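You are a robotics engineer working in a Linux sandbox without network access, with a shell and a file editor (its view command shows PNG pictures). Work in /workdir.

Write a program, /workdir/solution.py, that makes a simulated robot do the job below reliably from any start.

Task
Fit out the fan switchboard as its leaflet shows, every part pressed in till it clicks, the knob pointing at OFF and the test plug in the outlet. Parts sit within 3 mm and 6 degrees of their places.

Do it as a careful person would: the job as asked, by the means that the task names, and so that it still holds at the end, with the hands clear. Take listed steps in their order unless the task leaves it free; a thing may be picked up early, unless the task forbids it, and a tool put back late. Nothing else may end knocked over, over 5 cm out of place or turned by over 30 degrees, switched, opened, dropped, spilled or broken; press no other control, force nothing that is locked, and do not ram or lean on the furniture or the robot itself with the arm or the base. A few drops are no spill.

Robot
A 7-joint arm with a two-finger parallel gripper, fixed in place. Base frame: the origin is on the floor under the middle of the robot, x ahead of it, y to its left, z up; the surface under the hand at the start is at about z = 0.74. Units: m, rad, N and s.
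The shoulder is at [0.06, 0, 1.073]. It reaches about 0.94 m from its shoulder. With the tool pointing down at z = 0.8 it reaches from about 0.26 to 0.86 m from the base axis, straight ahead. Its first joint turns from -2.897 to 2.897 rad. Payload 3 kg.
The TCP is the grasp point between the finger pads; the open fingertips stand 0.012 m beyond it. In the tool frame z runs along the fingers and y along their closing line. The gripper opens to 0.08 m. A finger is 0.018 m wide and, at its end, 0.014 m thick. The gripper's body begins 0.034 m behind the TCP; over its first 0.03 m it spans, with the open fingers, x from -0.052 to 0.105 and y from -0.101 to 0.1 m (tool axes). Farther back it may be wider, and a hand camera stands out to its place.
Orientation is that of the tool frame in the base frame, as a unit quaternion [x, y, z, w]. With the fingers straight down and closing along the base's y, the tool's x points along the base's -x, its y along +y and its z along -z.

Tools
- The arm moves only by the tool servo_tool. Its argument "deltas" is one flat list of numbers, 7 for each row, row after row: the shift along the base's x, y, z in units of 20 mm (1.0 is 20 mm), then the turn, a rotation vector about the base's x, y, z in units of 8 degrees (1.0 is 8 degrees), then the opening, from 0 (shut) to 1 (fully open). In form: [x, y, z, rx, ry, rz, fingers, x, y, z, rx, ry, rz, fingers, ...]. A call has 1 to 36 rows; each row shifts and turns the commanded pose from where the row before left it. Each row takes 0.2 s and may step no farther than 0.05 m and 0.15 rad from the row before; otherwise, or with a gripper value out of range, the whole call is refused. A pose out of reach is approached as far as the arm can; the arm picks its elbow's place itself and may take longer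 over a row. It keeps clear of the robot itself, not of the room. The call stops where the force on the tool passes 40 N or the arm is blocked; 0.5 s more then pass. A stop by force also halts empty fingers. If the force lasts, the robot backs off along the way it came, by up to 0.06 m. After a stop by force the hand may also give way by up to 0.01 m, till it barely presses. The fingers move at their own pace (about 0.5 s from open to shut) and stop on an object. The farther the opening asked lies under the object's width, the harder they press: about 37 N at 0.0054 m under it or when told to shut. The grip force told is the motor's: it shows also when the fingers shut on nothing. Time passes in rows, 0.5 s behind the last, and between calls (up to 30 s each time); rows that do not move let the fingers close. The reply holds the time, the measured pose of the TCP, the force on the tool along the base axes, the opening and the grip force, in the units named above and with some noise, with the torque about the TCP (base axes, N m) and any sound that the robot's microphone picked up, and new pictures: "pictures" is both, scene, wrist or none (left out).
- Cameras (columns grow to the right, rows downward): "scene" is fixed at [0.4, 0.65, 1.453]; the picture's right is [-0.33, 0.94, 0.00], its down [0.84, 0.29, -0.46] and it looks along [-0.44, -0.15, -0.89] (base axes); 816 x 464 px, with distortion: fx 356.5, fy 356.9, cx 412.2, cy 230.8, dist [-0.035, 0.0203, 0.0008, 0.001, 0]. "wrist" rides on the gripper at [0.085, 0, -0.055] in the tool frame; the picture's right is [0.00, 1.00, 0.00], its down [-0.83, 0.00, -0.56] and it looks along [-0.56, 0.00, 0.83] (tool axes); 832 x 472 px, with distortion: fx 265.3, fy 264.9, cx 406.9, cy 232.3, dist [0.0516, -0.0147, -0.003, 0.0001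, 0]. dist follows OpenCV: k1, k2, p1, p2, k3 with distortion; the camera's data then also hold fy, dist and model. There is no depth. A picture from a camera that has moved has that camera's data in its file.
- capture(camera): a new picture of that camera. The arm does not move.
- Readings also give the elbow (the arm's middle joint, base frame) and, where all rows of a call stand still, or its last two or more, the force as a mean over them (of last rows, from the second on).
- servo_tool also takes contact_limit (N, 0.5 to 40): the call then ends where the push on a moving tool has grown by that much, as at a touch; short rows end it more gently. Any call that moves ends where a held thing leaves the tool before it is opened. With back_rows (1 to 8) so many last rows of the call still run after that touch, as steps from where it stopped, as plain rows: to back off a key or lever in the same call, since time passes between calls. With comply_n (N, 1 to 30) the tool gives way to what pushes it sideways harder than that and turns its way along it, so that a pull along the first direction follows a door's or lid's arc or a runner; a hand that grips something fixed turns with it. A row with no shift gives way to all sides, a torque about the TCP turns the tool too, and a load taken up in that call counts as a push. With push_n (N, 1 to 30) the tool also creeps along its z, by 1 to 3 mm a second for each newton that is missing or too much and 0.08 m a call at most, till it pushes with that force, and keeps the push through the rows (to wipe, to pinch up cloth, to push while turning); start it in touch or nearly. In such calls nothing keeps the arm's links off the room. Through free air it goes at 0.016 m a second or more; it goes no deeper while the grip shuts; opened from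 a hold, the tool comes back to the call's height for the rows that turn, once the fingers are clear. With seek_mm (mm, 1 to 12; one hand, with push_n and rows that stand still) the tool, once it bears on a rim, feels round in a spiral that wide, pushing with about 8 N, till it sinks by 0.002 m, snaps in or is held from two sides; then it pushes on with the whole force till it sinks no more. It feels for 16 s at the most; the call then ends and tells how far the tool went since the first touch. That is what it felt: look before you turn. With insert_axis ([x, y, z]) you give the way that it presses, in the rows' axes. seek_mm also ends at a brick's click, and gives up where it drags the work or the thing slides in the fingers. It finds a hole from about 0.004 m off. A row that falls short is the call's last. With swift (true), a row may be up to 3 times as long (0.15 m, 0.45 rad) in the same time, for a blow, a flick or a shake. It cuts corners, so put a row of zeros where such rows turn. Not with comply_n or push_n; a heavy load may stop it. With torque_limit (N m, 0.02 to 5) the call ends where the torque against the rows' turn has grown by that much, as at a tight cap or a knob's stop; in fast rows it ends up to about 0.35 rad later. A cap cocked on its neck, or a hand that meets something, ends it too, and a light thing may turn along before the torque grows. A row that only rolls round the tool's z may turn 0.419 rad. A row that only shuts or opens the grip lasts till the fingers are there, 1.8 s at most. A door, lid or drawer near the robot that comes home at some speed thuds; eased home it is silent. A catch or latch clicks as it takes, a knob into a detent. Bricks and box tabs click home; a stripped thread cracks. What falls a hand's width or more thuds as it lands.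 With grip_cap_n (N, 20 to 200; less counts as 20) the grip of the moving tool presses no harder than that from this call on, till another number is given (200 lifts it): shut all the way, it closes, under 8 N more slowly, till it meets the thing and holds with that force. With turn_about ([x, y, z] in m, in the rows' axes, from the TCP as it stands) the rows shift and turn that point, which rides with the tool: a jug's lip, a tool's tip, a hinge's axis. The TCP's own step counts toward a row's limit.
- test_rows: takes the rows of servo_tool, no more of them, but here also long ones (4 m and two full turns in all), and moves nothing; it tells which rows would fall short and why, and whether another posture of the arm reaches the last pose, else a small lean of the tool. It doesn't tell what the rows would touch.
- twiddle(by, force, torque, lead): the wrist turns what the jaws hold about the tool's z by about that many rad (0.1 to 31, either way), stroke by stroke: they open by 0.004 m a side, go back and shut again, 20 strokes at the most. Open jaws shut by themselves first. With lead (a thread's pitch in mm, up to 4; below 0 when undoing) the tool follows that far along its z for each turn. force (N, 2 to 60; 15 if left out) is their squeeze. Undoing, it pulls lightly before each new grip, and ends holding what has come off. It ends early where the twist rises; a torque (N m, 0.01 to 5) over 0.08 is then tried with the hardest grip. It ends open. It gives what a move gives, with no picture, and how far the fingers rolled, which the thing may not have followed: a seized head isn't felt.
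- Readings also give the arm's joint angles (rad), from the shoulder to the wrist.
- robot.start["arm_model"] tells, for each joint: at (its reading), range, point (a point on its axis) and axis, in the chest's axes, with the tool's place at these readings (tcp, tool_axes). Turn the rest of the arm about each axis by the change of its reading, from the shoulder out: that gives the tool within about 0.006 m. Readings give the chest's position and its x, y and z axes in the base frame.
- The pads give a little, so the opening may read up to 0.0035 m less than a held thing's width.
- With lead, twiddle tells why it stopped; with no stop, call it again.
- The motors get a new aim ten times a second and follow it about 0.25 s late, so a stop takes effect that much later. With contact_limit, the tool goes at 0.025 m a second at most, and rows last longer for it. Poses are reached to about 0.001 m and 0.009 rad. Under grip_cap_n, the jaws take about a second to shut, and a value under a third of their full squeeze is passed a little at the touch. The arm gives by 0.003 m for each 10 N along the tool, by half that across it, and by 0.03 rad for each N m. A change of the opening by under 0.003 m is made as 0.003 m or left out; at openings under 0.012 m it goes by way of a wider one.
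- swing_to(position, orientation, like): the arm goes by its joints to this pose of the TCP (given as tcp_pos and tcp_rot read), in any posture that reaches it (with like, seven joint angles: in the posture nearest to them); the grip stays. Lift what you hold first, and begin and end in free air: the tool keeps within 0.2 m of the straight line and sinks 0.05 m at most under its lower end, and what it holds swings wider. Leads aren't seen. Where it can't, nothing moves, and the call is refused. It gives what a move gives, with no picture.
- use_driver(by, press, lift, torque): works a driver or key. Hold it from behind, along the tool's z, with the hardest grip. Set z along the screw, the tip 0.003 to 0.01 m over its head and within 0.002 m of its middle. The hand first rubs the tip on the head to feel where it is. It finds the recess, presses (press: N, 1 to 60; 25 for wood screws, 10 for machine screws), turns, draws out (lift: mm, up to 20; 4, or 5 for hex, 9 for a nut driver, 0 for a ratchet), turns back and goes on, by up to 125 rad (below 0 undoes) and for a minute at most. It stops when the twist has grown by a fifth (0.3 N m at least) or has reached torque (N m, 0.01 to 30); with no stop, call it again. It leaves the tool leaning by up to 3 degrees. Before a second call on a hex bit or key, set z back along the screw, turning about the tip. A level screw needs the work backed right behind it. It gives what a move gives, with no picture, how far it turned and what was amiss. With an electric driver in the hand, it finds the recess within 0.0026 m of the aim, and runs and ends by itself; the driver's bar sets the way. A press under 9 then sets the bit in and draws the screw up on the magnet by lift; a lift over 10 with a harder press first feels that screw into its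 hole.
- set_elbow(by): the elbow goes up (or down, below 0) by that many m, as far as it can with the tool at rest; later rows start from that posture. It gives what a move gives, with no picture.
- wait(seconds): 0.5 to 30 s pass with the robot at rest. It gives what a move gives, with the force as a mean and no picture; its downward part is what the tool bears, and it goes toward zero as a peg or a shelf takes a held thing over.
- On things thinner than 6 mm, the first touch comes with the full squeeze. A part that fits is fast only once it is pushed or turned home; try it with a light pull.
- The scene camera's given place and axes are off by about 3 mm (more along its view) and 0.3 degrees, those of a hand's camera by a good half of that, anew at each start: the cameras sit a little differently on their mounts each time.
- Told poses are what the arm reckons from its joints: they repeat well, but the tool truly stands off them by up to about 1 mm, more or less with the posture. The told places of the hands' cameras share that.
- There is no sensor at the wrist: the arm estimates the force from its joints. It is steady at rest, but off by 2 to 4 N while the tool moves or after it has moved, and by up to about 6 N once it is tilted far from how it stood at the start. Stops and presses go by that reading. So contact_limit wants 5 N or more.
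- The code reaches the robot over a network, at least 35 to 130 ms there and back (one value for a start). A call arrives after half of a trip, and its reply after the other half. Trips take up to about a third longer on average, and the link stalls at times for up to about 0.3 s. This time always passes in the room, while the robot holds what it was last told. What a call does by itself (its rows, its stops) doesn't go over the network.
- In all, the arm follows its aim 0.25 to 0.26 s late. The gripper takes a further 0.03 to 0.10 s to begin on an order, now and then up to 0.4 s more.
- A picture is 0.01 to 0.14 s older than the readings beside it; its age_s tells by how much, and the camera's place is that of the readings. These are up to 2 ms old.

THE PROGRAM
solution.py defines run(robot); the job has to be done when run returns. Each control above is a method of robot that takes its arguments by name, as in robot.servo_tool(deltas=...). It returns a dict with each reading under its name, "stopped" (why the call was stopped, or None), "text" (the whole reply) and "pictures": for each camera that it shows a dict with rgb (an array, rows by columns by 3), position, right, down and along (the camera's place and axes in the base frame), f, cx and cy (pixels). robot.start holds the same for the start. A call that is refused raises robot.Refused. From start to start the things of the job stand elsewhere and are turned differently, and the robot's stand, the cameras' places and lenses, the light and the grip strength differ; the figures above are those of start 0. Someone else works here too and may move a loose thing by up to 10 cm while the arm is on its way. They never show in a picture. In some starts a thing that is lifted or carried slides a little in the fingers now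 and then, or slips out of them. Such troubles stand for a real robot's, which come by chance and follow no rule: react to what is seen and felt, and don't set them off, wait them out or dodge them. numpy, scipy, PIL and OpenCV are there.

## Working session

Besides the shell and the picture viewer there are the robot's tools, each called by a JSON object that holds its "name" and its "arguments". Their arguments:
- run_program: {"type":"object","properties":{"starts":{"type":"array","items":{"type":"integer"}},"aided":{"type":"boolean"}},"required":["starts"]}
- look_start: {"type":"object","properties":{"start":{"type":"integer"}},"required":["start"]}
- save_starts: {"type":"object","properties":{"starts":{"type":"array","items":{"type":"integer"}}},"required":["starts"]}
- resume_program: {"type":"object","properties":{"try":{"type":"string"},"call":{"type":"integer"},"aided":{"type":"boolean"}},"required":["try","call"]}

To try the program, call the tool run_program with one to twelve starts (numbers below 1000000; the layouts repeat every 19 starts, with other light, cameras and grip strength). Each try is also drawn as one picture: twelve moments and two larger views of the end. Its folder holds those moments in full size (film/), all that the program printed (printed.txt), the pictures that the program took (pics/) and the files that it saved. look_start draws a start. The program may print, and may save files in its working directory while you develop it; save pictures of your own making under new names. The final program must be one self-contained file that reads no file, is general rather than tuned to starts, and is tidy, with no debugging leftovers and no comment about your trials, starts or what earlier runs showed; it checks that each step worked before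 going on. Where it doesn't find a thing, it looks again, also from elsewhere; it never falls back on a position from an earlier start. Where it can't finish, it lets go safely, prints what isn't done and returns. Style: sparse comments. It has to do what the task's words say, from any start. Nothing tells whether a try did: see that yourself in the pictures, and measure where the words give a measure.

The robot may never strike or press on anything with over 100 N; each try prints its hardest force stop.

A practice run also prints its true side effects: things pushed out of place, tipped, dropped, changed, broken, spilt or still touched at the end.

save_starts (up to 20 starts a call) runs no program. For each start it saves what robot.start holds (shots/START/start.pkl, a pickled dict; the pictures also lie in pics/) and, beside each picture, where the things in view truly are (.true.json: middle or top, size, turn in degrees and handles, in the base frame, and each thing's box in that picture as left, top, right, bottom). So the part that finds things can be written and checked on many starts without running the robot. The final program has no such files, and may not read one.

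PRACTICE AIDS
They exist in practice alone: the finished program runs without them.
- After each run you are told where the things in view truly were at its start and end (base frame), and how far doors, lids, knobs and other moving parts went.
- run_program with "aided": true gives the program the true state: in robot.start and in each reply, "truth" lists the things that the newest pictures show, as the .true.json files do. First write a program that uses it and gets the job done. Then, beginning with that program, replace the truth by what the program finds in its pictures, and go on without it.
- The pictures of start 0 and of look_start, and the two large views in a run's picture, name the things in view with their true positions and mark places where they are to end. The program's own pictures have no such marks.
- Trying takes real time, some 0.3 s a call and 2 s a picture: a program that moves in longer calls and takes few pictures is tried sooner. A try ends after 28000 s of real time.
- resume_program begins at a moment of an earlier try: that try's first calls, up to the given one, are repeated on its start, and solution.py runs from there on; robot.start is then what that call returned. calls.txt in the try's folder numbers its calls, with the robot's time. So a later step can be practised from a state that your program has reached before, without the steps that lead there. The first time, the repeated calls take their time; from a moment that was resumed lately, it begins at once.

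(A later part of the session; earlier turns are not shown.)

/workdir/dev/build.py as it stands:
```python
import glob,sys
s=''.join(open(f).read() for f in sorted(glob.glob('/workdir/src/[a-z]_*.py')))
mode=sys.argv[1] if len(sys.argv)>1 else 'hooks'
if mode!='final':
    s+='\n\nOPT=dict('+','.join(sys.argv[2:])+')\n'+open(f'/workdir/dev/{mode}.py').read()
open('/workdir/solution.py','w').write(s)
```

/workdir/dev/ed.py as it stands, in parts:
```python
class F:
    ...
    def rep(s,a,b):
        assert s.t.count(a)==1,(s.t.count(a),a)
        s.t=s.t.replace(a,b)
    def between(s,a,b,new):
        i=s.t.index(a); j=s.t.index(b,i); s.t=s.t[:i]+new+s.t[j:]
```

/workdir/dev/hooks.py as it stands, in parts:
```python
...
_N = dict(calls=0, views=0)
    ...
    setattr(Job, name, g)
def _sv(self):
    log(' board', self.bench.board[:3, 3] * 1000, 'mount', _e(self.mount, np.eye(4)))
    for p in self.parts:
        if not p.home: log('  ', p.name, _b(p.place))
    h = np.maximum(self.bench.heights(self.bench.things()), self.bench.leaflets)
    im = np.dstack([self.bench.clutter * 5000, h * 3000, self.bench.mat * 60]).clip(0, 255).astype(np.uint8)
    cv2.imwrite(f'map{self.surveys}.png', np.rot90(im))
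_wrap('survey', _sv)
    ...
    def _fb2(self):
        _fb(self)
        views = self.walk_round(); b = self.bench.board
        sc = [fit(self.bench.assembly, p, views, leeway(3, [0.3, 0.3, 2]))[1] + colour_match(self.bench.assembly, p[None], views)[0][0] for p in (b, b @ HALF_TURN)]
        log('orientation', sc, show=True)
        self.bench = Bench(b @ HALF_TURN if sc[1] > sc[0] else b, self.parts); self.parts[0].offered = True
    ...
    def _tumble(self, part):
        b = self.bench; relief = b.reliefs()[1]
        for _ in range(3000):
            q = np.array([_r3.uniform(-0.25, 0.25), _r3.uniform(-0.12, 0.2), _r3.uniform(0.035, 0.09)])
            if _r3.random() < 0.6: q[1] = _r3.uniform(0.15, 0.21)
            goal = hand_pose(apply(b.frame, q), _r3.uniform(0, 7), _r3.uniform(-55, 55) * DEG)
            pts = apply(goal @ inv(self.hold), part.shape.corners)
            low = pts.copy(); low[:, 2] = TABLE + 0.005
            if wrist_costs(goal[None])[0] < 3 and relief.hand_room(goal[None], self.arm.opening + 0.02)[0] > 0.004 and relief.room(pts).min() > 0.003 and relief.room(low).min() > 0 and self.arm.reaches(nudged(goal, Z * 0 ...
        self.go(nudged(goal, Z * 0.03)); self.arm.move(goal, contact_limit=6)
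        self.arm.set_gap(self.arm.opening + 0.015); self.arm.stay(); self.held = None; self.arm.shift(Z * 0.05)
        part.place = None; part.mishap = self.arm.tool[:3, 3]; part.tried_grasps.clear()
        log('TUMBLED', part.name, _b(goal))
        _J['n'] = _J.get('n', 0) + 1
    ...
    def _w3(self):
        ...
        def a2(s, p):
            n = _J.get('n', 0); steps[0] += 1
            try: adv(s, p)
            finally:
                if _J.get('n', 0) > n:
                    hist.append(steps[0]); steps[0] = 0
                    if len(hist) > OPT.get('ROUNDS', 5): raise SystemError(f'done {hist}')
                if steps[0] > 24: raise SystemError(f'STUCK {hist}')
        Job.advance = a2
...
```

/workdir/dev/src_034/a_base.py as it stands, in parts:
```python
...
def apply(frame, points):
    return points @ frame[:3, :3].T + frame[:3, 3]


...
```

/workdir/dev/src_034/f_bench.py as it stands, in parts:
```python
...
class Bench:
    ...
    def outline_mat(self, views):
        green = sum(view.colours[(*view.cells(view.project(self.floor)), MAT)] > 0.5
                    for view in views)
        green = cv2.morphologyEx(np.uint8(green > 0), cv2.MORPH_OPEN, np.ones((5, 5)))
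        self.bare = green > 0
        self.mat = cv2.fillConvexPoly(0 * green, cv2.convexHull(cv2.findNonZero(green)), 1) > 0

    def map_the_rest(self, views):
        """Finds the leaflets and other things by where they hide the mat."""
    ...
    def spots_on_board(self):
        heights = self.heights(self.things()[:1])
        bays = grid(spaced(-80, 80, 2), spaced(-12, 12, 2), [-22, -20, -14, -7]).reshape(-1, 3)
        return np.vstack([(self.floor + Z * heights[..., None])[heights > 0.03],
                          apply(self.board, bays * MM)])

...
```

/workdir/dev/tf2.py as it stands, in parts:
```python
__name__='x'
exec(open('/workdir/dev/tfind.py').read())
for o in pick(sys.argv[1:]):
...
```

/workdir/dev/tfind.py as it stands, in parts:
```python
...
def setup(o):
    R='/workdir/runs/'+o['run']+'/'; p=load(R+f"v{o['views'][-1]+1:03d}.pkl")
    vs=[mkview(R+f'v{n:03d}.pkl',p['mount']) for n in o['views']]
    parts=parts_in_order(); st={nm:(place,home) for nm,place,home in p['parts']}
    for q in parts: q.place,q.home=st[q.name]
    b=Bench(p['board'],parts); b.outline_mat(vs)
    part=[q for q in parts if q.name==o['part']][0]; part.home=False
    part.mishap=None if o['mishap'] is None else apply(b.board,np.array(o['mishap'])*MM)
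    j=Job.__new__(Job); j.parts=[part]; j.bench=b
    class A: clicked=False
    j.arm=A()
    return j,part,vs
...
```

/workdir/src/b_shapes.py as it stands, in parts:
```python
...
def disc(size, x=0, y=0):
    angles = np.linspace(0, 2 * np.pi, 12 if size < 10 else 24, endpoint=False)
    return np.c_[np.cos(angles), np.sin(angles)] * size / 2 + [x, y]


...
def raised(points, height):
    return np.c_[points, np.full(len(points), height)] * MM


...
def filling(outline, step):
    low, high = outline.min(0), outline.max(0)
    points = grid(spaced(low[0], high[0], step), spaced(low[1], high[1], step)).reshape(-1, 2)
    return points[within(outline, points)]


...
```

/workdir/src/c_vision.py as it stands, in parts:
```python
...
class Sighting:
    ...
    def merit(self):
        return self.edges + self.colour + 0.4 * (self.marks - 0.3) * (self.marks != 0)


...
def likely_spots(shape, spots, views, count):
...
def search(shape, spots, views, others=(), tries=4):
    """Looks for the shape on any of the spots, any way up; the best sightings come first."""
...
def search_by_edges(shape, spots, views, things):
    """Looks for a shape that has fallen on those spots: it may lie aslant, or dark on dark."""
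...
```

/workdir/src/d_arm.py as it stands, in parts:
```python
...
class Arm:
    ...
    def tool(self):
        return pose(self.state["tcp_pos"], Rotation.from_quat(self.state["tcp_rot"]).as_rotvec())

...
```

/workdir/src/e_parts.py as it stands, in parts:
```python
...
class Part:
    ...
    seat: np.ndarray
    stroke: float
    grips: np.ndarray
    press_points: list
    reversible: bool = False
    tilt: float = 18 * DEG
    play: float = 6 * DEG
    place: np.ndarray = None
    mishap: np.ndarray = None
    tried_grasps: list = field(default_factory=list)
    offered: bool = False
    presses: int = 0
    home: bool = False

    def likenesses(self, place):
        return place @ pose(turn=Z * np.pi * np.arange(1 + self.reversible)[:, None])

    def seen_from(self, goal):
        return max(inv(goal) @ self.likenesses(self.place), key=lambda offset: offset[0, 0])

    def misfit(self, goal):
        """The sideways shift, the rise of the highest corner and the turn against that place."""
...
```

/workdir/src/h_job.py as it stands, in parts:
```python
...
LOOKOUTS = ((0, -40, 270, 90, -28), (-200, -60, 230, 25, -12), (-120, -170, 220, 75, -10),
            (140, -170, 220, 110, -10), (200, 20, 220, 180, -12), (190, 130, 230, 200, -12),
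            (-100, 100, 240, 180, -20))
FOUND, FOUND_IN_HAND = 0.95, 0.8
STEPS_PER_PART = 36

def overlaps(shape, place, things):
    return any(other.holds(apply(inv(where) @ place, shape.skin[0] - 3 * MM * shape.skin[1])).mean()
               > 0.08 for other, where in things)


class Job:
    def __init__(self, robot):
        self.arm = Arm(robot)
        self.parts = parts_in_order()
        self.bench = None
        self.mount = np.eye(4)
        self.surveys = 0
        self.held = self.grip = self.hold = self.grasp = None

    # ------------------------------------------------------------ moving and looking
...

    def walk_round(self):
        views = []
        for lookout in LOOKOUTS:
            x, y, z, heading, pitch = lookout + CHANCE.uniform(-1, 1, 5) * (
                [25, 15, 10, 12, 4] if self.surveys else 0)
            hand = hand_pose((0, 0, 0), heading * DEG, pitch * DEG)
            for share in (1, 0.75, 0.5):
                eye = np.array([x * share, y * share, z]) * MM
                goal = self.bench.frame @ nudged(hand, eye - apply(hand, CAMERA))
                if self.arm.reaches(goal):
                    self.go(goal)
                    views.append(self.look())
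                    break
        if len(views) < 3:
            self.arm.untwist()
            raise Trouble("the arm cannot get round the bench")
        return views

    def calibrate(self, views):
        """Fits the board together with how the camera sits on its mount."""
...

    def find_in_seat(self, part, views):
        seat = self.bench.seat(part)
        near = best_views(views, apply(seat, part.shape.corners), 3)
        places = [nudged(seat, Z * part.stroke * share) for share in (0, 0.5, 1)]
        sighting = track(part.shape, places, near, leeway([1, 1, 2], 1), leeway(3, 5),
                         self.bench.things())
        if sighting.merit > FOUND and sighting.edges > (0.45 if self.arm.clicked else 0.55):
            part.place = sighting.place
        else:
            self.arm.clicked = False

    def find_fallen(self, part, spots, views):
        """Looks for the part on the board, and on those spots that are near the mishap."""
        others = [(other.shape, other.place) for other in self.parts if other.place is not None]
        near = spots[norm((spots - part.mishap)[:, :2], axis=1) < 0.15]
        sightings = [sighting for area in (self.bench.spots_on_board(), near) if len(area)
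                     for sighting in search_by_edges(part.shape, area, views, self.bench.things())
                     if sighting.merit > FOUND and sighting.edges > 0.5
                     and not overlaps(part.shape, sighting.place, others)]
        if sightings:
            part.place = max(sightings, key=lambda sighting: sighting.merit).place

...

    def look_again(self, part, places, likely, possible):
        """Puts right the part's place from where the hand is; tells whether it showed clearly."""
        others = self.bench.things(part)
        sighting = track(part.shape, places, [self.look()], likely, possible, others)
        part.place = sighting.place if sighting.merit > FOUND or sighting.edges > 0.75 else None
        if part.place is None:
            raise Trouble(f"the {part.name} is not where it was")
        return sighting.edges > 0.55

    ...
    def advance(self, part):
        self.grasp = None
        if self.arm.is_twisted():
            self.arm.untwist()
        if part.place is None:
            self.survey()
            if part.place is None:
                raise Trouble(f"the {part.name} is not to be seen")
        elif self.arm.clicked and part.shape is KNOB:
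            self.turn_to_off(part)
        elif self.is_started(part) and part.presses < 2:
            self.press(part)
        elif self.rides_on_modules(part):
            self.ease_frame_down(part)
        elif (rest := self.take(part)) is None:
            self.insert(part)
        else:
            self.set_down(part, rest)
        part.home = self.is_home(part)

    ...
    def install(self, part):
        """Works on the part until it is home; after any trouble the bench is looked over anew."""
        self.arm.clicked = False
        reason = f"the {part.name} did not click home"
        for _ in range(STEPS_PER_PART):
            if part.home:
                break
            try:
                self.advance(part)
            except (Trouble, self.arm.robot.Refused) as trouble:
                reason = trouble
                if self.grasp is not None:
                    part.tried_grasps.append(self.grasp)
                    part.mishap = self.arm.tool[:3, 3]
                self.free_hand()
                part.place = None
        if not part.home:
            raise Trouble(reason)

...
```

```bash
cd /workdir && cat > /tmp/e4.py <<'EOF'
exec(open('/workdir/dev/ed.py').read())
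with F('h_job.py') as f:
    f.rep('''FOUND, FOUND_IN_HAND = 0.95, 0.8
''', '''FAR_LOOKOUTS = ((-240, 120, 270, 180, -20), (-290, -60, 260, 25, -12), (290, 0, 250, 180, -12),
                (280, 140, 260, 200, -12))
SURE, FOUND, FOUND_IN_HAND = 1.5, 0.95, 0.8
''')
    f.rep('''class Job:
''', '''def unclaimed(spots, things):
    for shape, place in things:
        spots = spots[norm(spots - apply(place, shape.middle), axis=1) > 0.025]
    return spots


class Job:
''')
    f.rep("self.held = self.grip = self.hold = self.grasp = None", "self.held = self.grip = self.hold = self.grasp = self.mishap = None")
    f.rep('''    def walk_round(self):
        views = []
        for lookout in LOOKOUTS:''', '''    def walk_round(self, lookouts):
        views = []
        for lookout in lookouts:''')
    f.between("    def find_fallen(", "    def look_again(", '''    def places_to_fall(self, part, views):
        """Areas where the part may lie aslant: where its colour shows, or near the last mishap."""
        patches, _, anywhere = (unclaimed(spots, self.bench.things(part)[1:])
                                for spots in self.bench.spots())
        for spots in (patches, anywhere):
            for spot in likely_spots(part.shape, spots, views, 2):
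                yield spot + raised(filling(disc(24), 2), 0)
            if self.mishap is not None:
                yield spots[norm((spots - self.mishap)[:, :2], axis=1) < 0.15]
            if spots is patches:
                yield self.bench.spots_on_board()

    def find_fallen(self, part, views, merit):
        """Searches more thoroughly, for a sighting with more than that merit."""
        others = [(other.shape, other.place) for other in self.parts
                  if other is not part and other.place is not None]
        for area in filter(len, self.places_to_fall(part, views)):
            for sighting in search_by_edges(part.shape, area, views, self.bench.things(part)):
                if sighting.merit > merit and sighting.edges > 0.5 and not overlaps(
                        part.shape, sighting.place, others):
                    part.place, merit = sighting.place, sighting.merit
            if merit > SURE:
                break

    def find_parts(self, views):
        """Gives each loose part the best sighting that no other thing accounts for."""
        loose = [part for part in self.parts if not part.home]
        for part in loose:
            part.place = None
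        merits = {loose[0]: SURE if self.find_in_seat(loose[0], views) else FOUND}
        sightings = []
        for spots, least in zip(self.bench.spots(), (1.3, 1.2, 1.1)):
            things = self.bench.things()
            for shape in dict.fromkeys(part.shape for part in loose if part.place is None):
                found = search(shape, unclaimed(spots, things[1:]), views, things)
                sightings += zip(repeat(shape), found)
            sightings.sort(key=lambda pair: -pair[1].merit - 10 * pair[0].radius)
            for shape, sighting in sightings:
                wanted = [part for part in loose if part.shape is shape and part.place is None]
                if wanted and sighting.merit > least and not overlaps(
                        shape, sighting.place, self.bench.things()):
                    wanted[0].place, merits[wanted[0]] = sighting.place, sighting.merit
        if merits[loose[0]] < SURE and (loose[0].place is None or self.mishap is not None):
            self.find_fallen(loose[0], views, merits[loose[0]])

    def survey(self, part):
        """Looks the bench over; from farther out as well where the part keeps giving trouble."""
        self.arm.gap = 0.08
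        views = self.walk_round(LOOKOUTS + FAR_LOOKOUTS * (part.surveys >= 2))
        part.surveys += 1
        self.calibrate(views)
        self.bench.outline_mat(views)
        self.find_parts(views)
        self.bench.map_the_rest(views)

''')
    f.rep("        self.surveys = 0\n", "")
    f.rep("if self.surveys else 0)", "if self.parts[0].surveys else 0)")
    f.rep('''    def find_in_seat(self, part, views):
        seat''', '''    def find_in_seat(self, part, views):
        if not part.offered:
            return False
        seat''')
    f.rep('''        else:
            self.arm.clicked = False

    def places''', '''        else:
            self.arm.clicked = False
        return part.place is not None

    def places''')
    f.rep("            self.survey()\n", "            self.survey(part)\n")
    f.rep("part.mishap = self.arm.tool[:3, 3]", "self.mishap = self.arm.tool[:3, 3]")
with F('e_parts.py') as f:
    f.rep("    mishap: np.ndarray = None\n", "")
    f.rep("    presses: int = 0\n", "    presses: int = 0\n    surveys: int = 0\n")
s=open('/workdir/dev/hooks.py').read()
s=s.replace("def _sv(self):","def _sv(self, part):").replace("f'map{self.surveys}.png'","f'map{_N[\"views\"]}.png'").replace("self.walk_round();","self.walk_round(LOOKOUTS);").replace("part.mishap =","self.mishap =").replace("part.tried_grasps.clear()","part.tried_grasps.clear(); part.surveys = 1")
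open('/workdir/dev/hooks.py','w').write(s)
s=open('/workdir/dev/tfind.py').read()
s=s.replace("    part.mishap=None if","    j=Job.__new__(Job); j.mishap=None if").replace("    j=Job.__new__(Job); j.parts","    j.parts")
open('/workdir/dev/tfind.py','w').write(s)
EOF
python3 /tmp/e4.py; grep -n "surveys\|mishap" src/*.py; awk 'length>100' src/*.py
(OMP_NUM_THREADS=1 timeout 560 python3 dev/tfind.py 036_128:74,82,89,96 026_116:21,56 034_124:18 034_126:72 024_100:21 024_102:18 > /tmp/o1 2>&1 &  OMP_NUM_THREADS=1 timeout 560 python3 dev/tfind.py 026_119:68,96,146 031_119:91,115,138 034_126:34  > /tmp/o2 2>&1; wait); cat /tmp/o1 /tmp/o2
```

```text
src/e_parts.py:69:    surveys: int = 0
src/h_job.py:33:        self.held = self.grip = self.hold = self.grasp = self.mishap = None
src/h_job.py:76:                [25, 15, 10, 12, 4] if self.parts[0].surveys else 0)
src/h_job.py:130:        """Areas where the part may lie aslant: where its colour shows, or near the last mishap."""
src/h_job.py:136:            if self.mishap is not None:
src/h_job.py:137:                yield spots[norm((spots - self.mishap)[:, :2], axis=1) < 0.15]
src/h_job.py:171:        if merits[loose[0]] < SURE and (loose[0].place is None or self.mishap is not None):
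src/h_job.py:177:        views = self.walk_round(LOOKOUTS + FAR_LOOKOUTS * (part.surveys >= 2))
src/h_job.py:178:        part.surveys += 1
src/h_job.py:427:                    self.mishap = self.arm.tool[:3, 3]
036_start128 74 test plug ok    off 1 tilt 71/71 15s
036_start128 82 test plug ok    off 1 tilt 71/71 123s
036_start128 89 test plug ok    off 2 tilt 70/71 35s
036_start128 96 test plug ok    off 1 tilt 70/71 30s
026_start116 21 lamp ok    off 3 tilt 51/49 21s
026_start116 56 second switch ok    off 2 tilt 86/87 90s
034_start124 18 fuse ok    off 2 tilt 156/157 85s
034_start126 72 fuse NONE 86s
026_start119 68 outlet ok    off 1 tilt 62/62 48s
026_start119 96 outlet ok    off 1 tilt 62/62 51s
026_start119 146 outlet WRONG off 461 tilt 73/62 95s
031_start119 91 cover frame ok    off 1 tilt 20/20 68s
031_start119 115 cover frame WRONG off 7 tilt 19/19 113s
031_start119 138 cover frame ok    off 2 tilt 15/15 117s
```

```bash
cd /workdir && sed -i 's/_r3.uniform(0.035, 0.09)/_r3.uniform(0.035, 0.07)/; s/steps\[0\] > 24/steps[0] > 16/' dev/hooks.py && python3 dev/build.py hooks TUMBLE=9 ROUNDS=4
```

```text
(no output)
```

{"name": "run_program", "arguments": {"starts": [128,130,131], "aided": true}}

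```text
start 128: the program ran to its end; ended at 735 s after 285 calls; force stops 0; side effects: none; picture: runs/037_start128/film.png
truly, at the start (base frame, m): black fuse module middle [0.057, 0.459, 0.758], turned -97.0 degrees; red lamp module middle [0.174, 0.355, 0.755], turned 45.0 degrees; white switch module middle [0.158, 0.427, 0.756], turned 158.0 degrees; grey regulator module middle [0.382, 0.414, 0.759], turned 77.0 degrees; white switch module middle [0.244, 0.344, 0.756], turned 41.0 degrees; white outlet module middle [-0.007, 0.511, 0.754], turned 137.0 degrees; cover frame middle [0.289, 0.692, 0.745], turned -52.0 degrees; speed knob middle [0.102, 0.725, 0.749], turned -5.0 degrees; orange test plug middle [0.433, 0.559, 0.761], turned 50.0 degrees; yellow scrap tray middle [-0.064, 0.693, 0.752], turned -45.0 degrees
truly, at the end (base frame, m): black fuse module middle [0.057, 0.459, 0.758], turned -97.0 degrees; red lamp module middle [0.174, 0.355, 0.755], turned 45.0 degrees; white switch module middle [0.158, 0.427, 0.756], turned 158.0 degrees; grey regulator module middle [0.382, 0.414, 0.759], turned 77.0 degrees; white switch module middle [0.244, 0.344, 0.756], turned 41.0 degrees; white outlet module middle [-0.007, 0.511, 0.754], turned 137.0 degrees; cover frame middle [0.289, 0.692, 0.745], turned -52.0 degrees; speed knob middle [0.102, 0.725, 0.749], turned -5.0 degrees; orange test plug middle [0.498, 0.488, 0.756], turned 173.0 degrees; switchboard leaflet middle [0.464, 0.771, 0.873], turned -46.0 degrees; red t-shirt middle [0.474, 0.25, 0.757], its own corners (two of the hem, then the upper outer ends) [[0.583, 0.277, 0.757], [0.439, 0.338, 0.753], [0.312, 0.164, 0.761], [0.408, 0.13, 0.784]], the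 middle of its top edge [0.469, 0.189, 0.741], 36% lying open
Stopped: done [2, 4, 5, 4, 4].
Not fitted: test plug, fuse, lamp, first switch, second switch, regulator, outlet, cover frame, knob.
 735.0 end {'calls': 285, 'views': 65}

start 130: the program ran to its end; ended at 1012 s after 402 calls; force stops 0; side effects: none; picture: runs/037_start130/film.png
truly, at the start (base frame, m): black fuse module middle [0.393, 0.388, 0.758], turned 165.0 degrees; red lamp module middle [0.203, 0.369, 0.755], turned 98.0 degrees; white switch module middle [0.173, 0.706, 0.756], turned -114.0 degrees; grey regulator module middle [0.282, 0.273, 0.759], turned 169.0 degrees; white switch module middle [0.098, 0.51, 0.756], turned -55.0 degrees; white outlet module middle [0.063, 0.567, 0.754], turned -142.0 degrees; cover frame middle [0.364, 0.623, 0.745], turned -42.0 degrees; speed knob middle [0.159, 0.428, 0.749], turned -101.0 degrees; orange test plug middle [0.448, 0.432, 0.761], turned -102.0 degrees; yellow scrap tray middle [0.007, 0.693, 0.752], turned -45.0 degrees; white grille middle [-0.124, 0.81, 0.822], turned -45.0 degrees; cracked impeller middle [0.125, 0.822, 0.756], turned -45.0 degrees
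truly, at the end (base frame, m): black fuse module middle [0.414, 0.409, 0.758], turned 175.0 degrees; red lamp module middle [0.203, 0.369, 0.755], turned 98.0 degrees; grey regulator module middle [0.282, 0.273, 0.759], turned 169.0 degrees; white switch module middle [0.098, 0.51, 0.756], turned -55.0 degrees; white outlet module middle [0.063, 0.565, 0.754], turned -141.0 degrees; cover frame middle [0.364, 0.623, 0.745], turned -42.0 degrees; speed knob middle [0.159, 0.428, 0.749], turned -101.0 degrees; orange test plug middle [0.212, 0.737, 0.756], turned 86.0 degrees; switchboard leaflet middle [0.473, 0.761, 0.873], turned -45.0 degrees; yellow scrap tray middle [0.006, 0.693, 0.752], turned -45.0 degrees; exhaust fan leaflet middle [0.148, 1.081, 0.873], turned -45.0 degrees
 576.7  no plan test plug
 714.4 TROUBLE the test plug has left the fingers
 809.8 TROUBLE the arm was stopped on its way
 859.0  no plan test plug
Stopped: done [2, 6, 2, 4, 12].
Not fitted: test plug, fuse, lamp, first switch, second switch, regulator, outlet, cover frame, knob.
1011.6 end {'calls': 402, 'views': 94}

start 131: the program ran to its end; ended at 645 s after 261 calls; force stops 0; side effects: none; picture: runs/037_start131/film.png
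truly, at the start (base frame, m): black fuse module middle [0.144, 0.458, 0.758], turned -50.0 degrees; red lamp module middle [0.5, 0.497, 0.755], turned -99.0 degrees; white switch module middle [0.187, 0.337, 0.756], turned -73.0 degrees; grey regulator module middle [0.426, 0.462, 0.759], turned -148.0 degrees; white switch module middle [0.036, 0.617, 0.756], turned -141.0 degrees; white outlet module middle [0.074, 0.669, 0.754], turned -132.0 degrees; cover frame middle [0.276, 0.65, 0.745], turned -40.0 degrees; speed knob middle [0.065, 0.476, 0.749], turned 8.0 degrees; orange test plug middle [0.441, 0.571, 0.761], turned 141.0 degrees; yellow scrap tray middle [-0.064, 0.693, 0.752], turned -45.0 degrees; cracked impeller middle [0.055, 0.822, 0.756], turned -45.0 degrees
truly, at the end (base frame, m): black fuse module middle [0.144, 0.458, 0.758], turned -50.0 degrees; red lamp module middle [0.5, 0.497, 0.755], turned -99.0 degrees; white switch module middle [0.187, 0.337, 0.756], turned -73.0 degrees; grey regulator module middle [0.426, 0.462, 0.759], turned -148.0 degrees; white switch module middle [0.025, 0.656, 0.756], turned -144.0 degrees; white outlet module middle [0.074, 0.669, 0.754], turned -132.0 degrees; cover frame middle [0.276, 0.65, 0.745], turned -40.0 degrees; speed knob middle [0.065, 0.476, 0.749], turned 8.0 degrees; orange test plug middle [0.015, 0.603, 0.761], turned -160.0 degrees; yellow scrap tray middle [-0.064, 0.693, 0.752], turned -45.0 degrees; cracked impeller middle [0.055, 0.822, 0.756], turned -45.0 degrees; white grille middle [-0.194, 0.81, 0.822], turned -45.0 degrees; red spinner nut middle [-0.194, 0.81, 0.815], turned -45.0 degrees; switchboard leaflet middle [0.42, 0.789, 0.873], turned -46.0 degrees
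Stopped: done [3, 2, 6, 4, 2].
Not fitted: test plug, fuse, lamp, first switch, second switch, regulator, outlet, cover frame, knob.
 645.4 end {'calls': 261, 'views': 58}
```

```bash
cd /workdir; OMP_NUM_THREADS=1 python3 dev/tum.py 037_start130 plug 520 1020 | cut -c1-160; grep -B6 -A6 "TROUBLE the arm was" runs/037_start130/log.txt | cut -c1-250
```

```text
   523 v47 track [ 118. -110.  -18.] tilt 0 up [ 0. -0.  1.]  e0.81 c0.84 m0.78 TRUE [ 118. -111.  -19.] tilt 0
   523  plan  tips [ 0.  0. 21.] along [ 0.  0. -1.] across [-0. -1.  0.] gap 53 seat
   526 v48 track [ 117. -110.  -18.] tilt 0 up [ 0. -0.  1.]  e0.92 c0.84 m0.82 TRUE [ 118. -111.  -19.] tilt 0
   531      op 39.4
   543      op 39.4
   544      op 54.4
   546  TUMBLED test plug [-224.3  -26.4   28.1  128.7  120.3   -6.3]
   577 v55 SURVEY [-212.  -71.  -24.] tilt 90 up [ 0.97 -0.24  0.01] TRUE [-212.  -72.  -23.] tilt 90
   577  plan MAKESHIFT tips [-3.  1. 22.] along [-1.   0.2 -0. ] across [-0.1 -0.5  0.8] gap 73 [172. -92. -24.] tilt 90 up [ 0.97 -0.24  0.  ]
   611 v56 track [-212.  -71.  -23.] tilt 90 up [ 0.97 -0.24  0.  ]  e0.65 c0.85 m0.00 TRUE [-212.  -72.  -23.] tilt 90
   616      op 53.0
   622 v57 track [172. -90.   2.] tilt 91 up [ 0.98 -0.22 -0.02]  e0.66 c0.88 m0.00 TRUE [173. -92.   2.] tilt 91
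   628      op 61.0
   629  plan  tips [-9. -0. 30.] along [-1. -0. -0.] across [ 0. -1. -0.] gap 53 [172. -92. -24.] tilt 90 up [ 0.97 -0.24  0.  ]
   645 v58 track [172. -93. -25.] tilt 90 up [ 0.97 -0.24  0.  ]  e0.65 c0.88 m0.00 TRUE [173. -94. -23.] tilt 90
   651      op 41.3
   659 v59 track [172. -92.   2.] tilt 91 up [ 0.98 -0.18 -0.01]  e0.65 c0.82 m0.00 TRUE [170. -94.   3.] tilt 90
   664      op 49.3
   666  plan  tips [-2. -0. 34.] along [-0.7 -0.  -0.7] across [ 0. -1. -0.] gap 53 [ 112. -112.  -18.] tilt 0 up [-0.  0.  1.]
   682 v60 track [172. -92. -24.] tilt 90 up [ 0.97 -0.24  0.  ]  e0.75 c0.93 m0.00 TRUE [171. -93. -23.] tilt 90
   687      op 41.4
   695 v61 track [ 114. -111.    7.] tilt 12 up [ 0.21 -0.03  0.98]  e0.68 c0.88 m0.00 TRUE [ 111. -111.    6.] tilt 13
   700      op 47.4
   701  plan  tips [ 0.  0. 21.] along [ 0.  0. -1.] across [-0. -1.  0.] gap 53 seat
   705 v62 track [ 117. -110.  -17.] tilt 0 up [-0.01  0.01  1.  ]  e0.89 c0.85 m0.81 TRUE [ 116. -111.  -18.] tilt 0
   705  plan  tips [ 0.  0. 21.] along [ 0.  0. -1.] across [-0. -1.  0.] gap 53 seat
   708 v63 track [ 117. -110.  -17.] tilt 1 up [-0.    0.01  1.  ]  e0.90 c0.85 m0.79 TRUE [ 116. -111.  -18.] tilt 0
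   713      op 39.4
   714  TROUBLE the test plug has left the fingers
   764 v74 SURVEY [159. -72. -23.] tilt 90 up [-0.97 -0.23 -0.  ] TRUE [158. -73. -23.] tilt 90
   764  plan  tips [ 9.  0. 30.] along [ 1.  0. -0.] across [0. 1. 0.] gap 53 [176. -88. -24.] tilt 90 up [-0.97 -0.24  0.  ]
   800 v75 track [159. -71. -24.] tilt 90 up [-0.97 -0.23 -0.  ]  e0.66 c0.84 m0.00 TRUE [158. -73. -22.] tilt 90
   805      op 41.4
   810  TROUBLE the arm was stopped on its way
   859 v86 SURVEY [161. -32. -24.] tilt 90 up [ 0.98 -0.22  0.  ] TRUE [160. -32. -22.] tilt 90
   859  plan MAKESHIFT tips [-3.  1. 22.] along [-1.   0.2 -0. ] across [0.2 0.7 0.6] gap 72 [-196.  -28.  -24.] tilt 90 up [ 0.97 -0.24  0.  ]
   893 v87 track [160. -33. -24.] tilt 90 up [ 0.97 -0.23  0.01]  e0.75 c0.83 m0.70 TRUE [160. -32. -23.] tilt 90
   898      op 47.5
   904 v88 track [-200.  -26.    2.] tilt 90 up [ 0.96 -0.27  0.  ]  e0.82 c0.83 m0.00 TRUE [-200.  -26.    2.] tilt 89
   908      op 55.4
   910  plan  tips [-9.  0. 30.] along [-1.  0. -0.] across [0. 1. 0.] gap 53 [172. -92. -24.] tilt 90 up [ 0.97 -0.24  0.  ]
   925 v89 track [-198.  -27.  -23.] tilt 89 up [ 0.97 -0.25  0.01]  e0.77 c0.84 m0.80 TRUE [-197.  -27.  -23.] tilt 90
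   930      op 41.4
   936 v90 track [173. -92.   2.] tilt 90 up [ 0.97 -0.23  0.01]  e0.93 c0.83 m0.00 TRUE [173. -92.   2.] tilt 90
   940      op 49.4
   941  plan  tips [-2. -0. 34.] along [-0.7 -0.  -0.7] across [ 0. -1. -0.] gap 53 [-196.  -28.  -18.] tilt 0 up [0. 0. 1.]
   960 v91 track [173. -92. -23.] tilt 90 up [ 0.97 -0.24  0.  ]  e0.71 c0.92 m0.00 TRUE [171. -93. -23.] tilt 90
   964      op 41.8
   979 v92 track [-196.  -24.    7.] tilt 11 up [0.2  0.   0.98]  e0.73 c0.79 m0.00 TRUE [-198.  -27.    7.] tilt 11
   983      op 47.0
   985  plan  tips [ 0.  0. 21.] along [ 0.  0. -1.] across [0. 1. 0.] gap 53 seat
   992 v93 track [-203.  -25.  -17.] tilt 1 up [ 0.   -0.01  1.  ]  e0.86 c0.84 m0.87 TRUE [-203.  -26.  -18.] tilt 0
   992  plan  tips [ 0.  0. 21.] along [ 0.  0. -1.] across [0. 1. 0.] gap 53 seat
   995 v94 track [-203.  -25.  -17.] tilt 0 up [ 0.   -0.01  1.  ]  e0.91 c0.85 m0.88 TRUE [-203.  -26.  -18.] tilt 0
  1000      op 39.4
  1007      op 39.4
  1008      op 54.4
  1010  TUMBLED test plug [-184.1  132.3   10.5  -79.7  140.5   14.4]
 799.6   track [168.2 -91.4 -23.7 -90.1  44.   77.4] moved [ 0.3  0.1  0.5 -0.1 -0.2 -0.3] e0.66 c0.84 m0.00
 803.2    #313 n4 {'contact_limit': 8} [155.5 -64.2 -20.8 151.2 -97.5  -0.1] miss [-0.1  0.3 -0.  -0.1 -0.   0.2] F [1.1, -1.6, 0.2] op 53.0 q [-0.4  0.7  0.3 -0.8] 
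 804.8    #314 n1  [155.5 -64.3 -20.8 151.2 -97.5  -0.1] miss [ 0.1 -0.  -0.   0.   0.  -0. ] F [1.3, -1.5, 0.2] op 41.4 q [-0.4  0.7  0.3 -0.8] 
 806.2    #315 n4  [155.5 -64.2  24.4 151.2 -97.5  -0.1] miss [-0.   0.  -0.2  0.   0.  -0. ] F [0.8, -1.0, 0.6] op 41.4 q [-0.5  0.5  0.4 -0.7] 
 806.2 set_down test plug (call 315)
 809.8    #316 n17  [ 184.6  -88.9   24.1   -0.3 -179.9    0.2] miss [ -0.6  -1.  -19.6   0.    0.1   0.2] F [0.1, -0.2, 1.2] op 0.0 q [-0.9  0.9  0.5  1. ] ['stopped in row 16: the held thing left the tool; the command']
 809.8 TROUBLE the arm was stopped on its way
 809.8 free_hand (call 316)
 810.8    #317 n2  [ 184.9  -88.5   69.5   -0.3 -179.8    0.1] miss [-0.3  0.3 -0.4 -0.1  0.1 -0. ] F [1.1, -0.9, 1.5] op 0.0 q [-1.1  0.7  0.5  1.1] 
 810.8 advance test plug (call 317)
 810.8 survey test plug (call 317)
 815.4    #319 n19  [ -26.5   15.   132.2  117.4 -105.1   30.5] miss [-0.   0.   0.6  0.1  0.  -0.4] F [-0.3, -0.1, 0.6] op 80.0 q [-0.6  0.5  1.5 -0. ] 
 816.4    #320 n2 {'pictures': 'wrist'} [ -27.2   13.9  132.4  117.1 -105.3   30.5] miss [ 1.   0.8  0.3 -0.1 -0.   0.2] F [-0.3, 0.1, 0.8] op 80.0 q [-0.6  0.5  1.5 -0. ] 
```

```bash
cd /workdir && cp -r src dev/src_037 && python3 dev/build.py hooks TUMBLE=8 ROUNDS=4
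```

```text
(no output)
```

{"name": "run_program", "arguments": {"starts": [132,133,134], "aided": true}}

```text
start 132: the program ran to its end; ended at 1596 s after 645 calls; force stops 1, the hardest at 40 N; side effects: none; picture: runs/038_start132/film.png
truly, at the start (base frame, m): black fuse module middle [0.302, 0.341, 0.758], turned 109.0 degrees; red lamp module middle [0.376, 0.373, 0.755], turned -152.0 degrees; white switch module middle [0.136, 0.585, 0.756], turned 75.0 degrees; grey regulator module middle [0.244, 0.422, 0.759], turned -145.0 degrees; white switch module middle [0.5, 0.504, 0.756], turned 21.0 degrees; white outlet module middle [0.093, 0.663, 0.754], turned -78.0 degrees; cover frame middle [0.387, 0.734, 0.745], turned -45.0 degrees; speed knob middle [0.268, 0.734, 0.749], turned 177.0 degrees; orange test plug middle [0.41, 0.445, 0.761], turned 89.0 degrees; red t-shirt middle [0.545, 0.321, 0.757], its own corners (two of the hem, then the upper outer ends) [[0.654, 0.347, 0.757], [0.51, 0.408, 0.753], [0.383, 0.234, 0.761], [0.479, 0.201, 0.784]], the middle of its top edge [0.54, 0.26, 0.741], 36% lying open
truly, at the end (base frame, m): black fuse module middle [0.302, 0.341, 0.758], turned 109.0 degrees; red lamp module middle [0.376, 0.373, 0.755], turned -152.0 degrees; white switch module middle [0.136, 0.585, 0.756], turned 75.0 degrees; grey regulator module middle [0.244, 0.422, 0.759], turned -145.0 degrees; white switch module middle [0.502, 0.504, 0.756], turned 21.0 degrees; white outlet module middle [0.093, 0.663, 0.754], turned -78.0 degrees; cover frame middle [0.387, 0.734, 0.745], turned -45.0 degrees; speed knob middle [0.483, 0.491, 0.752], turned -82.0 degrees; orange test plug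 middle [0.362, 0.427, 0.761], turned 84.0 degrees; red t-shirt middle [0.545, 0.321, 0.757], its own corners (two of the hem, then the upper outer ends) [[0.654, 0.347, 0.757], [0.51, 0.408, 0.753], [0.383, 0.234, 0.761], [0.479, 0.201, 0.784]], the middle of its top edge [0.54, 0.26, 0.741], 36% lying open; switchboard leaflet middle [0.531, 0.84, 0.873], turned -47.0 degrees
 112.1  no plan knob
 112.1  no plan knob
 112.1 TROUBLE the hand finds no way to take the knob
 188.2  no plan knob
 188.2  no plan knob
 188.2 TROUBLE the hand finds no way to take the knob
 563.0 TROUBLE the arm was stopped on its way
 666.8 TROUBLE the knob is not seen the same way twice
 879.7  no plan knob
 879.7  no plan knob
 879.7 TROUBLE the hand finds no way to take the knob
 954.7  no plan knob
 991.3  no plan knob
 991.3  no plan knob
 991.3 TROUBLE the hand finds no way to take the knob
1065.9  no plan knob
1065.9  no plan knob
1065.9 TROUBLE the hand finds no way to take the knob
1178.2 TROUBLE the knob is not where it was
1265.8 TROUBLE the fingers met something on the way to the knob
1315.2  no plan knob
1315.2  no plan knob
1315.2 TROUBLE the hand finds no way to take the knob
1432.7 TROUBLE the fingers met something on the way to the knob
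1485.6  no plan knob
1485.6  no plan knob
1485.6 TROUBLE the hand finds no way to take the knob
Stopped: STUCK [2, 15, 2].
Not fitted: knob, fuse, lamp, first switch, second switch, regulator, outlet, cover frame, test plug.
1596.0 end {'calls': 645, 'views': 176}

start 133: the program ran to its end; ended at 1660 s after 587 calls; force stops 0; side effects: none; picture: runs/038_start133/film.png
truly, at the start (base frame, m): black fuse module middle [0.301, 0.614, 0.758], turned 48.0 degrees; red lamp module middle [0.411, 0.535, 0.755], turned 127.0 degrees; white switch module middle [0.177, 0.364, 0.756], turned -118.0 degrees; grey regulator module middle [0.351, 0.345, 0.759], turned -158.0 degrees; white switch module middle [0.35, 0.273, 0.756], turned 125.0 degrees; white outlet module middle [0.273, 0.346, 0.754], turned -86.0 degrees; cover frame middle [0.101, 0.578, 0.745], turned 18.0 degrees; speed knob middle [0.061, 0.318, 0.749], turned 138.0 degrees; orange test plug middle [0.413, 0.664, 0.756], turned 14.0 degrees; red t-shirt middle [0.608, 0.462, 0.757], its own corners (two of the hem, then the upper outer ends) [[0.667, 0.558, 0.757], [0.521, 0.499, 0.753], [0.555, 0.287, 0.761], [0.646, 0.331, 0.784]], the middle of its top edge [0.648, 0.416, 0.741], 36% lying open
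truly, at the end (base frame, m): black fuse module middle [0.302, 0.616, 0.758], turned 55.0 degrees; red lamp module middle [0.411, 0.535, 0.755], turned 127.0 degrees; white switch module middle [0.177, 0.364, 0.756], turned -118.0 degrees; grey regulator module middle [0.351, 0.345, 0.759], turned -158.0 degrees; white switch module middle [0.35, 0.273, 0.756], turned 125.0 degrees; white outlet module middle [0.273, 0.346, 0.754], turned -86.0 degrees; cover frame middle [0.101, 0.578, 0.745], turned 18.0 degrees; speed knob middle [0.051, 0.465, 0.749], turned 150.0 degrees; orange test plug middle [0.413, 0.664, 0.756], turned 14.0 degrees; yellow scrap tray middle [-0.085, 0.395, 0.752], turned 0.0 degrees; cracked impeller middle [-0.093, 0.57, 0.756], turned 0.0 degrees; white grille middle [-0.26, 0.385, 0.822], turned 0.0 degrees; switchboard leaflet middle [0.207, 0.783, 0.873], turned 0.0 degrees
 563.4 TROUBLE the fingers met something on the way to the knob
 668.1 TROUBLE the knob is not seen the same way twice
 795.4  no plan knob
 795.4  no plan knob
 795.4 TROUBLE the hand finds no way to take the knob
1125.8 TROUBLE the knob is not seen the same way twice
1231.4 TROUBLE the knob is not seen the same way twice
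1329.0 TROUBLE the knob is not seen the same way twice
1429.6 TROUBLE the knob is not seen the same way twice
1546.5 TROUBLE the knob is not seen the same way twice
1656.9 TROUBLE the knob is not seen the same way twice
Stopped: STUCK [2, 14].
Not fitted: knob, fuse, lamp, first switch, second switch, regulator, outlet, cover frame, test plug.
1660.0 end {'calls': 587, 'views': 167}

start 134: the program ran to its end; ended at 1309 s after 360 calls; force stops 1, the hardest at 40 N; side effects: none; picture: runs/038_start134/film.png
truly, at the start (base frame, m): black fuse module middle [0.543, -0.028, 0.758], turned -163.0 degrees; red lamp module middle [0.455, -0.335, 0.755], turned -34.0 degrees; white switch module middle [0.281, -0.217, 0.756], turned 87.0 degrees; grey regulator module middle [0.366, -0.108, 0.759], turned -3.0 degrees; white switch module middle [0.253, -0.279, 0.756], turned 123.0 degrees; white outlet module middle [0.478, 0.041, 0.754], turned -139.0 degrees; cover frame middle [0.63, -0.219, 0.745], turned -108.0 degrees; speed knob middle [0.459, -0.071, 0.749], turned 158.0 degrees; orange test plug middle [0.403, -0.43, 0.761], turned -4.0 degrees; red t-shirt middle [0.18, -0.474, 0.757], its own corners (two of the hem, then the upper outer ends) [[0.206, -0.583, 0.757], [0.267, -0.439, 0.753], [0.093, -0.312, 0.761], [0.06, -0.408, 0.784]], the middle of its top edge [0.119, -0.469, 0.741], 36% lying open
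truly, at the end (base frame, m): black fuse module middle [0.543, -0.028, 0.758], turned -163.0 degrees; red lamp module middle [0.455, -0.335, 0.755], turned -34.0 degrees; white switch module middle [0.281, -0.217, 0.756], turned 87.0 degrees; grey regulator module middle [0.379, -0.029, 0.759], turned -6.0 degrees; white switch module middle [0.253, -0.279, 0.756], turned 123.0 degrees; white outlet module middle [0.478, 0.041, 0.754], turned -139.0 degrees; cover frame middle [0.63, -0.219, 0.745], turned -108.0 degrees; speed knob middle [0.433, -0.077, 0.752], turned 165.0 degrees; orange test plug middle [0.403, -0.43, 0.761], turned -4.0 degrees; yellow scrap tray middle [0.622, 0.064, 0.752], turned -135.0 degrees; cracked impeller middle [0.752, -0.053, 0.756], turned -134.0 degrees; white grille middle [0.739, 0.195, 0.822], turned -135.0 degrees
 160.1 TROUBLE the arm was stopped on its way
 289.6 TROUBLE the fingers met something on the way to the knob
 421.0 TROUBLE the fingers met something on the way to the knob
 474.3 UNTWIST [1.449, -0.222, -2.354, 2.265, -0.565, 0.707, -1.562]
 910.9 TROUBLE the arm was stopped on its way
1091.3 TROUBLE the knob is not seen the same way twice
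Stopped: STUCK [2].
Not fitted: knob, fuse, lamp, first switch, second switch, regulator, outlet, cover frame, test plug.
1309.3 end {'calls': 360, 'views': 100}
```

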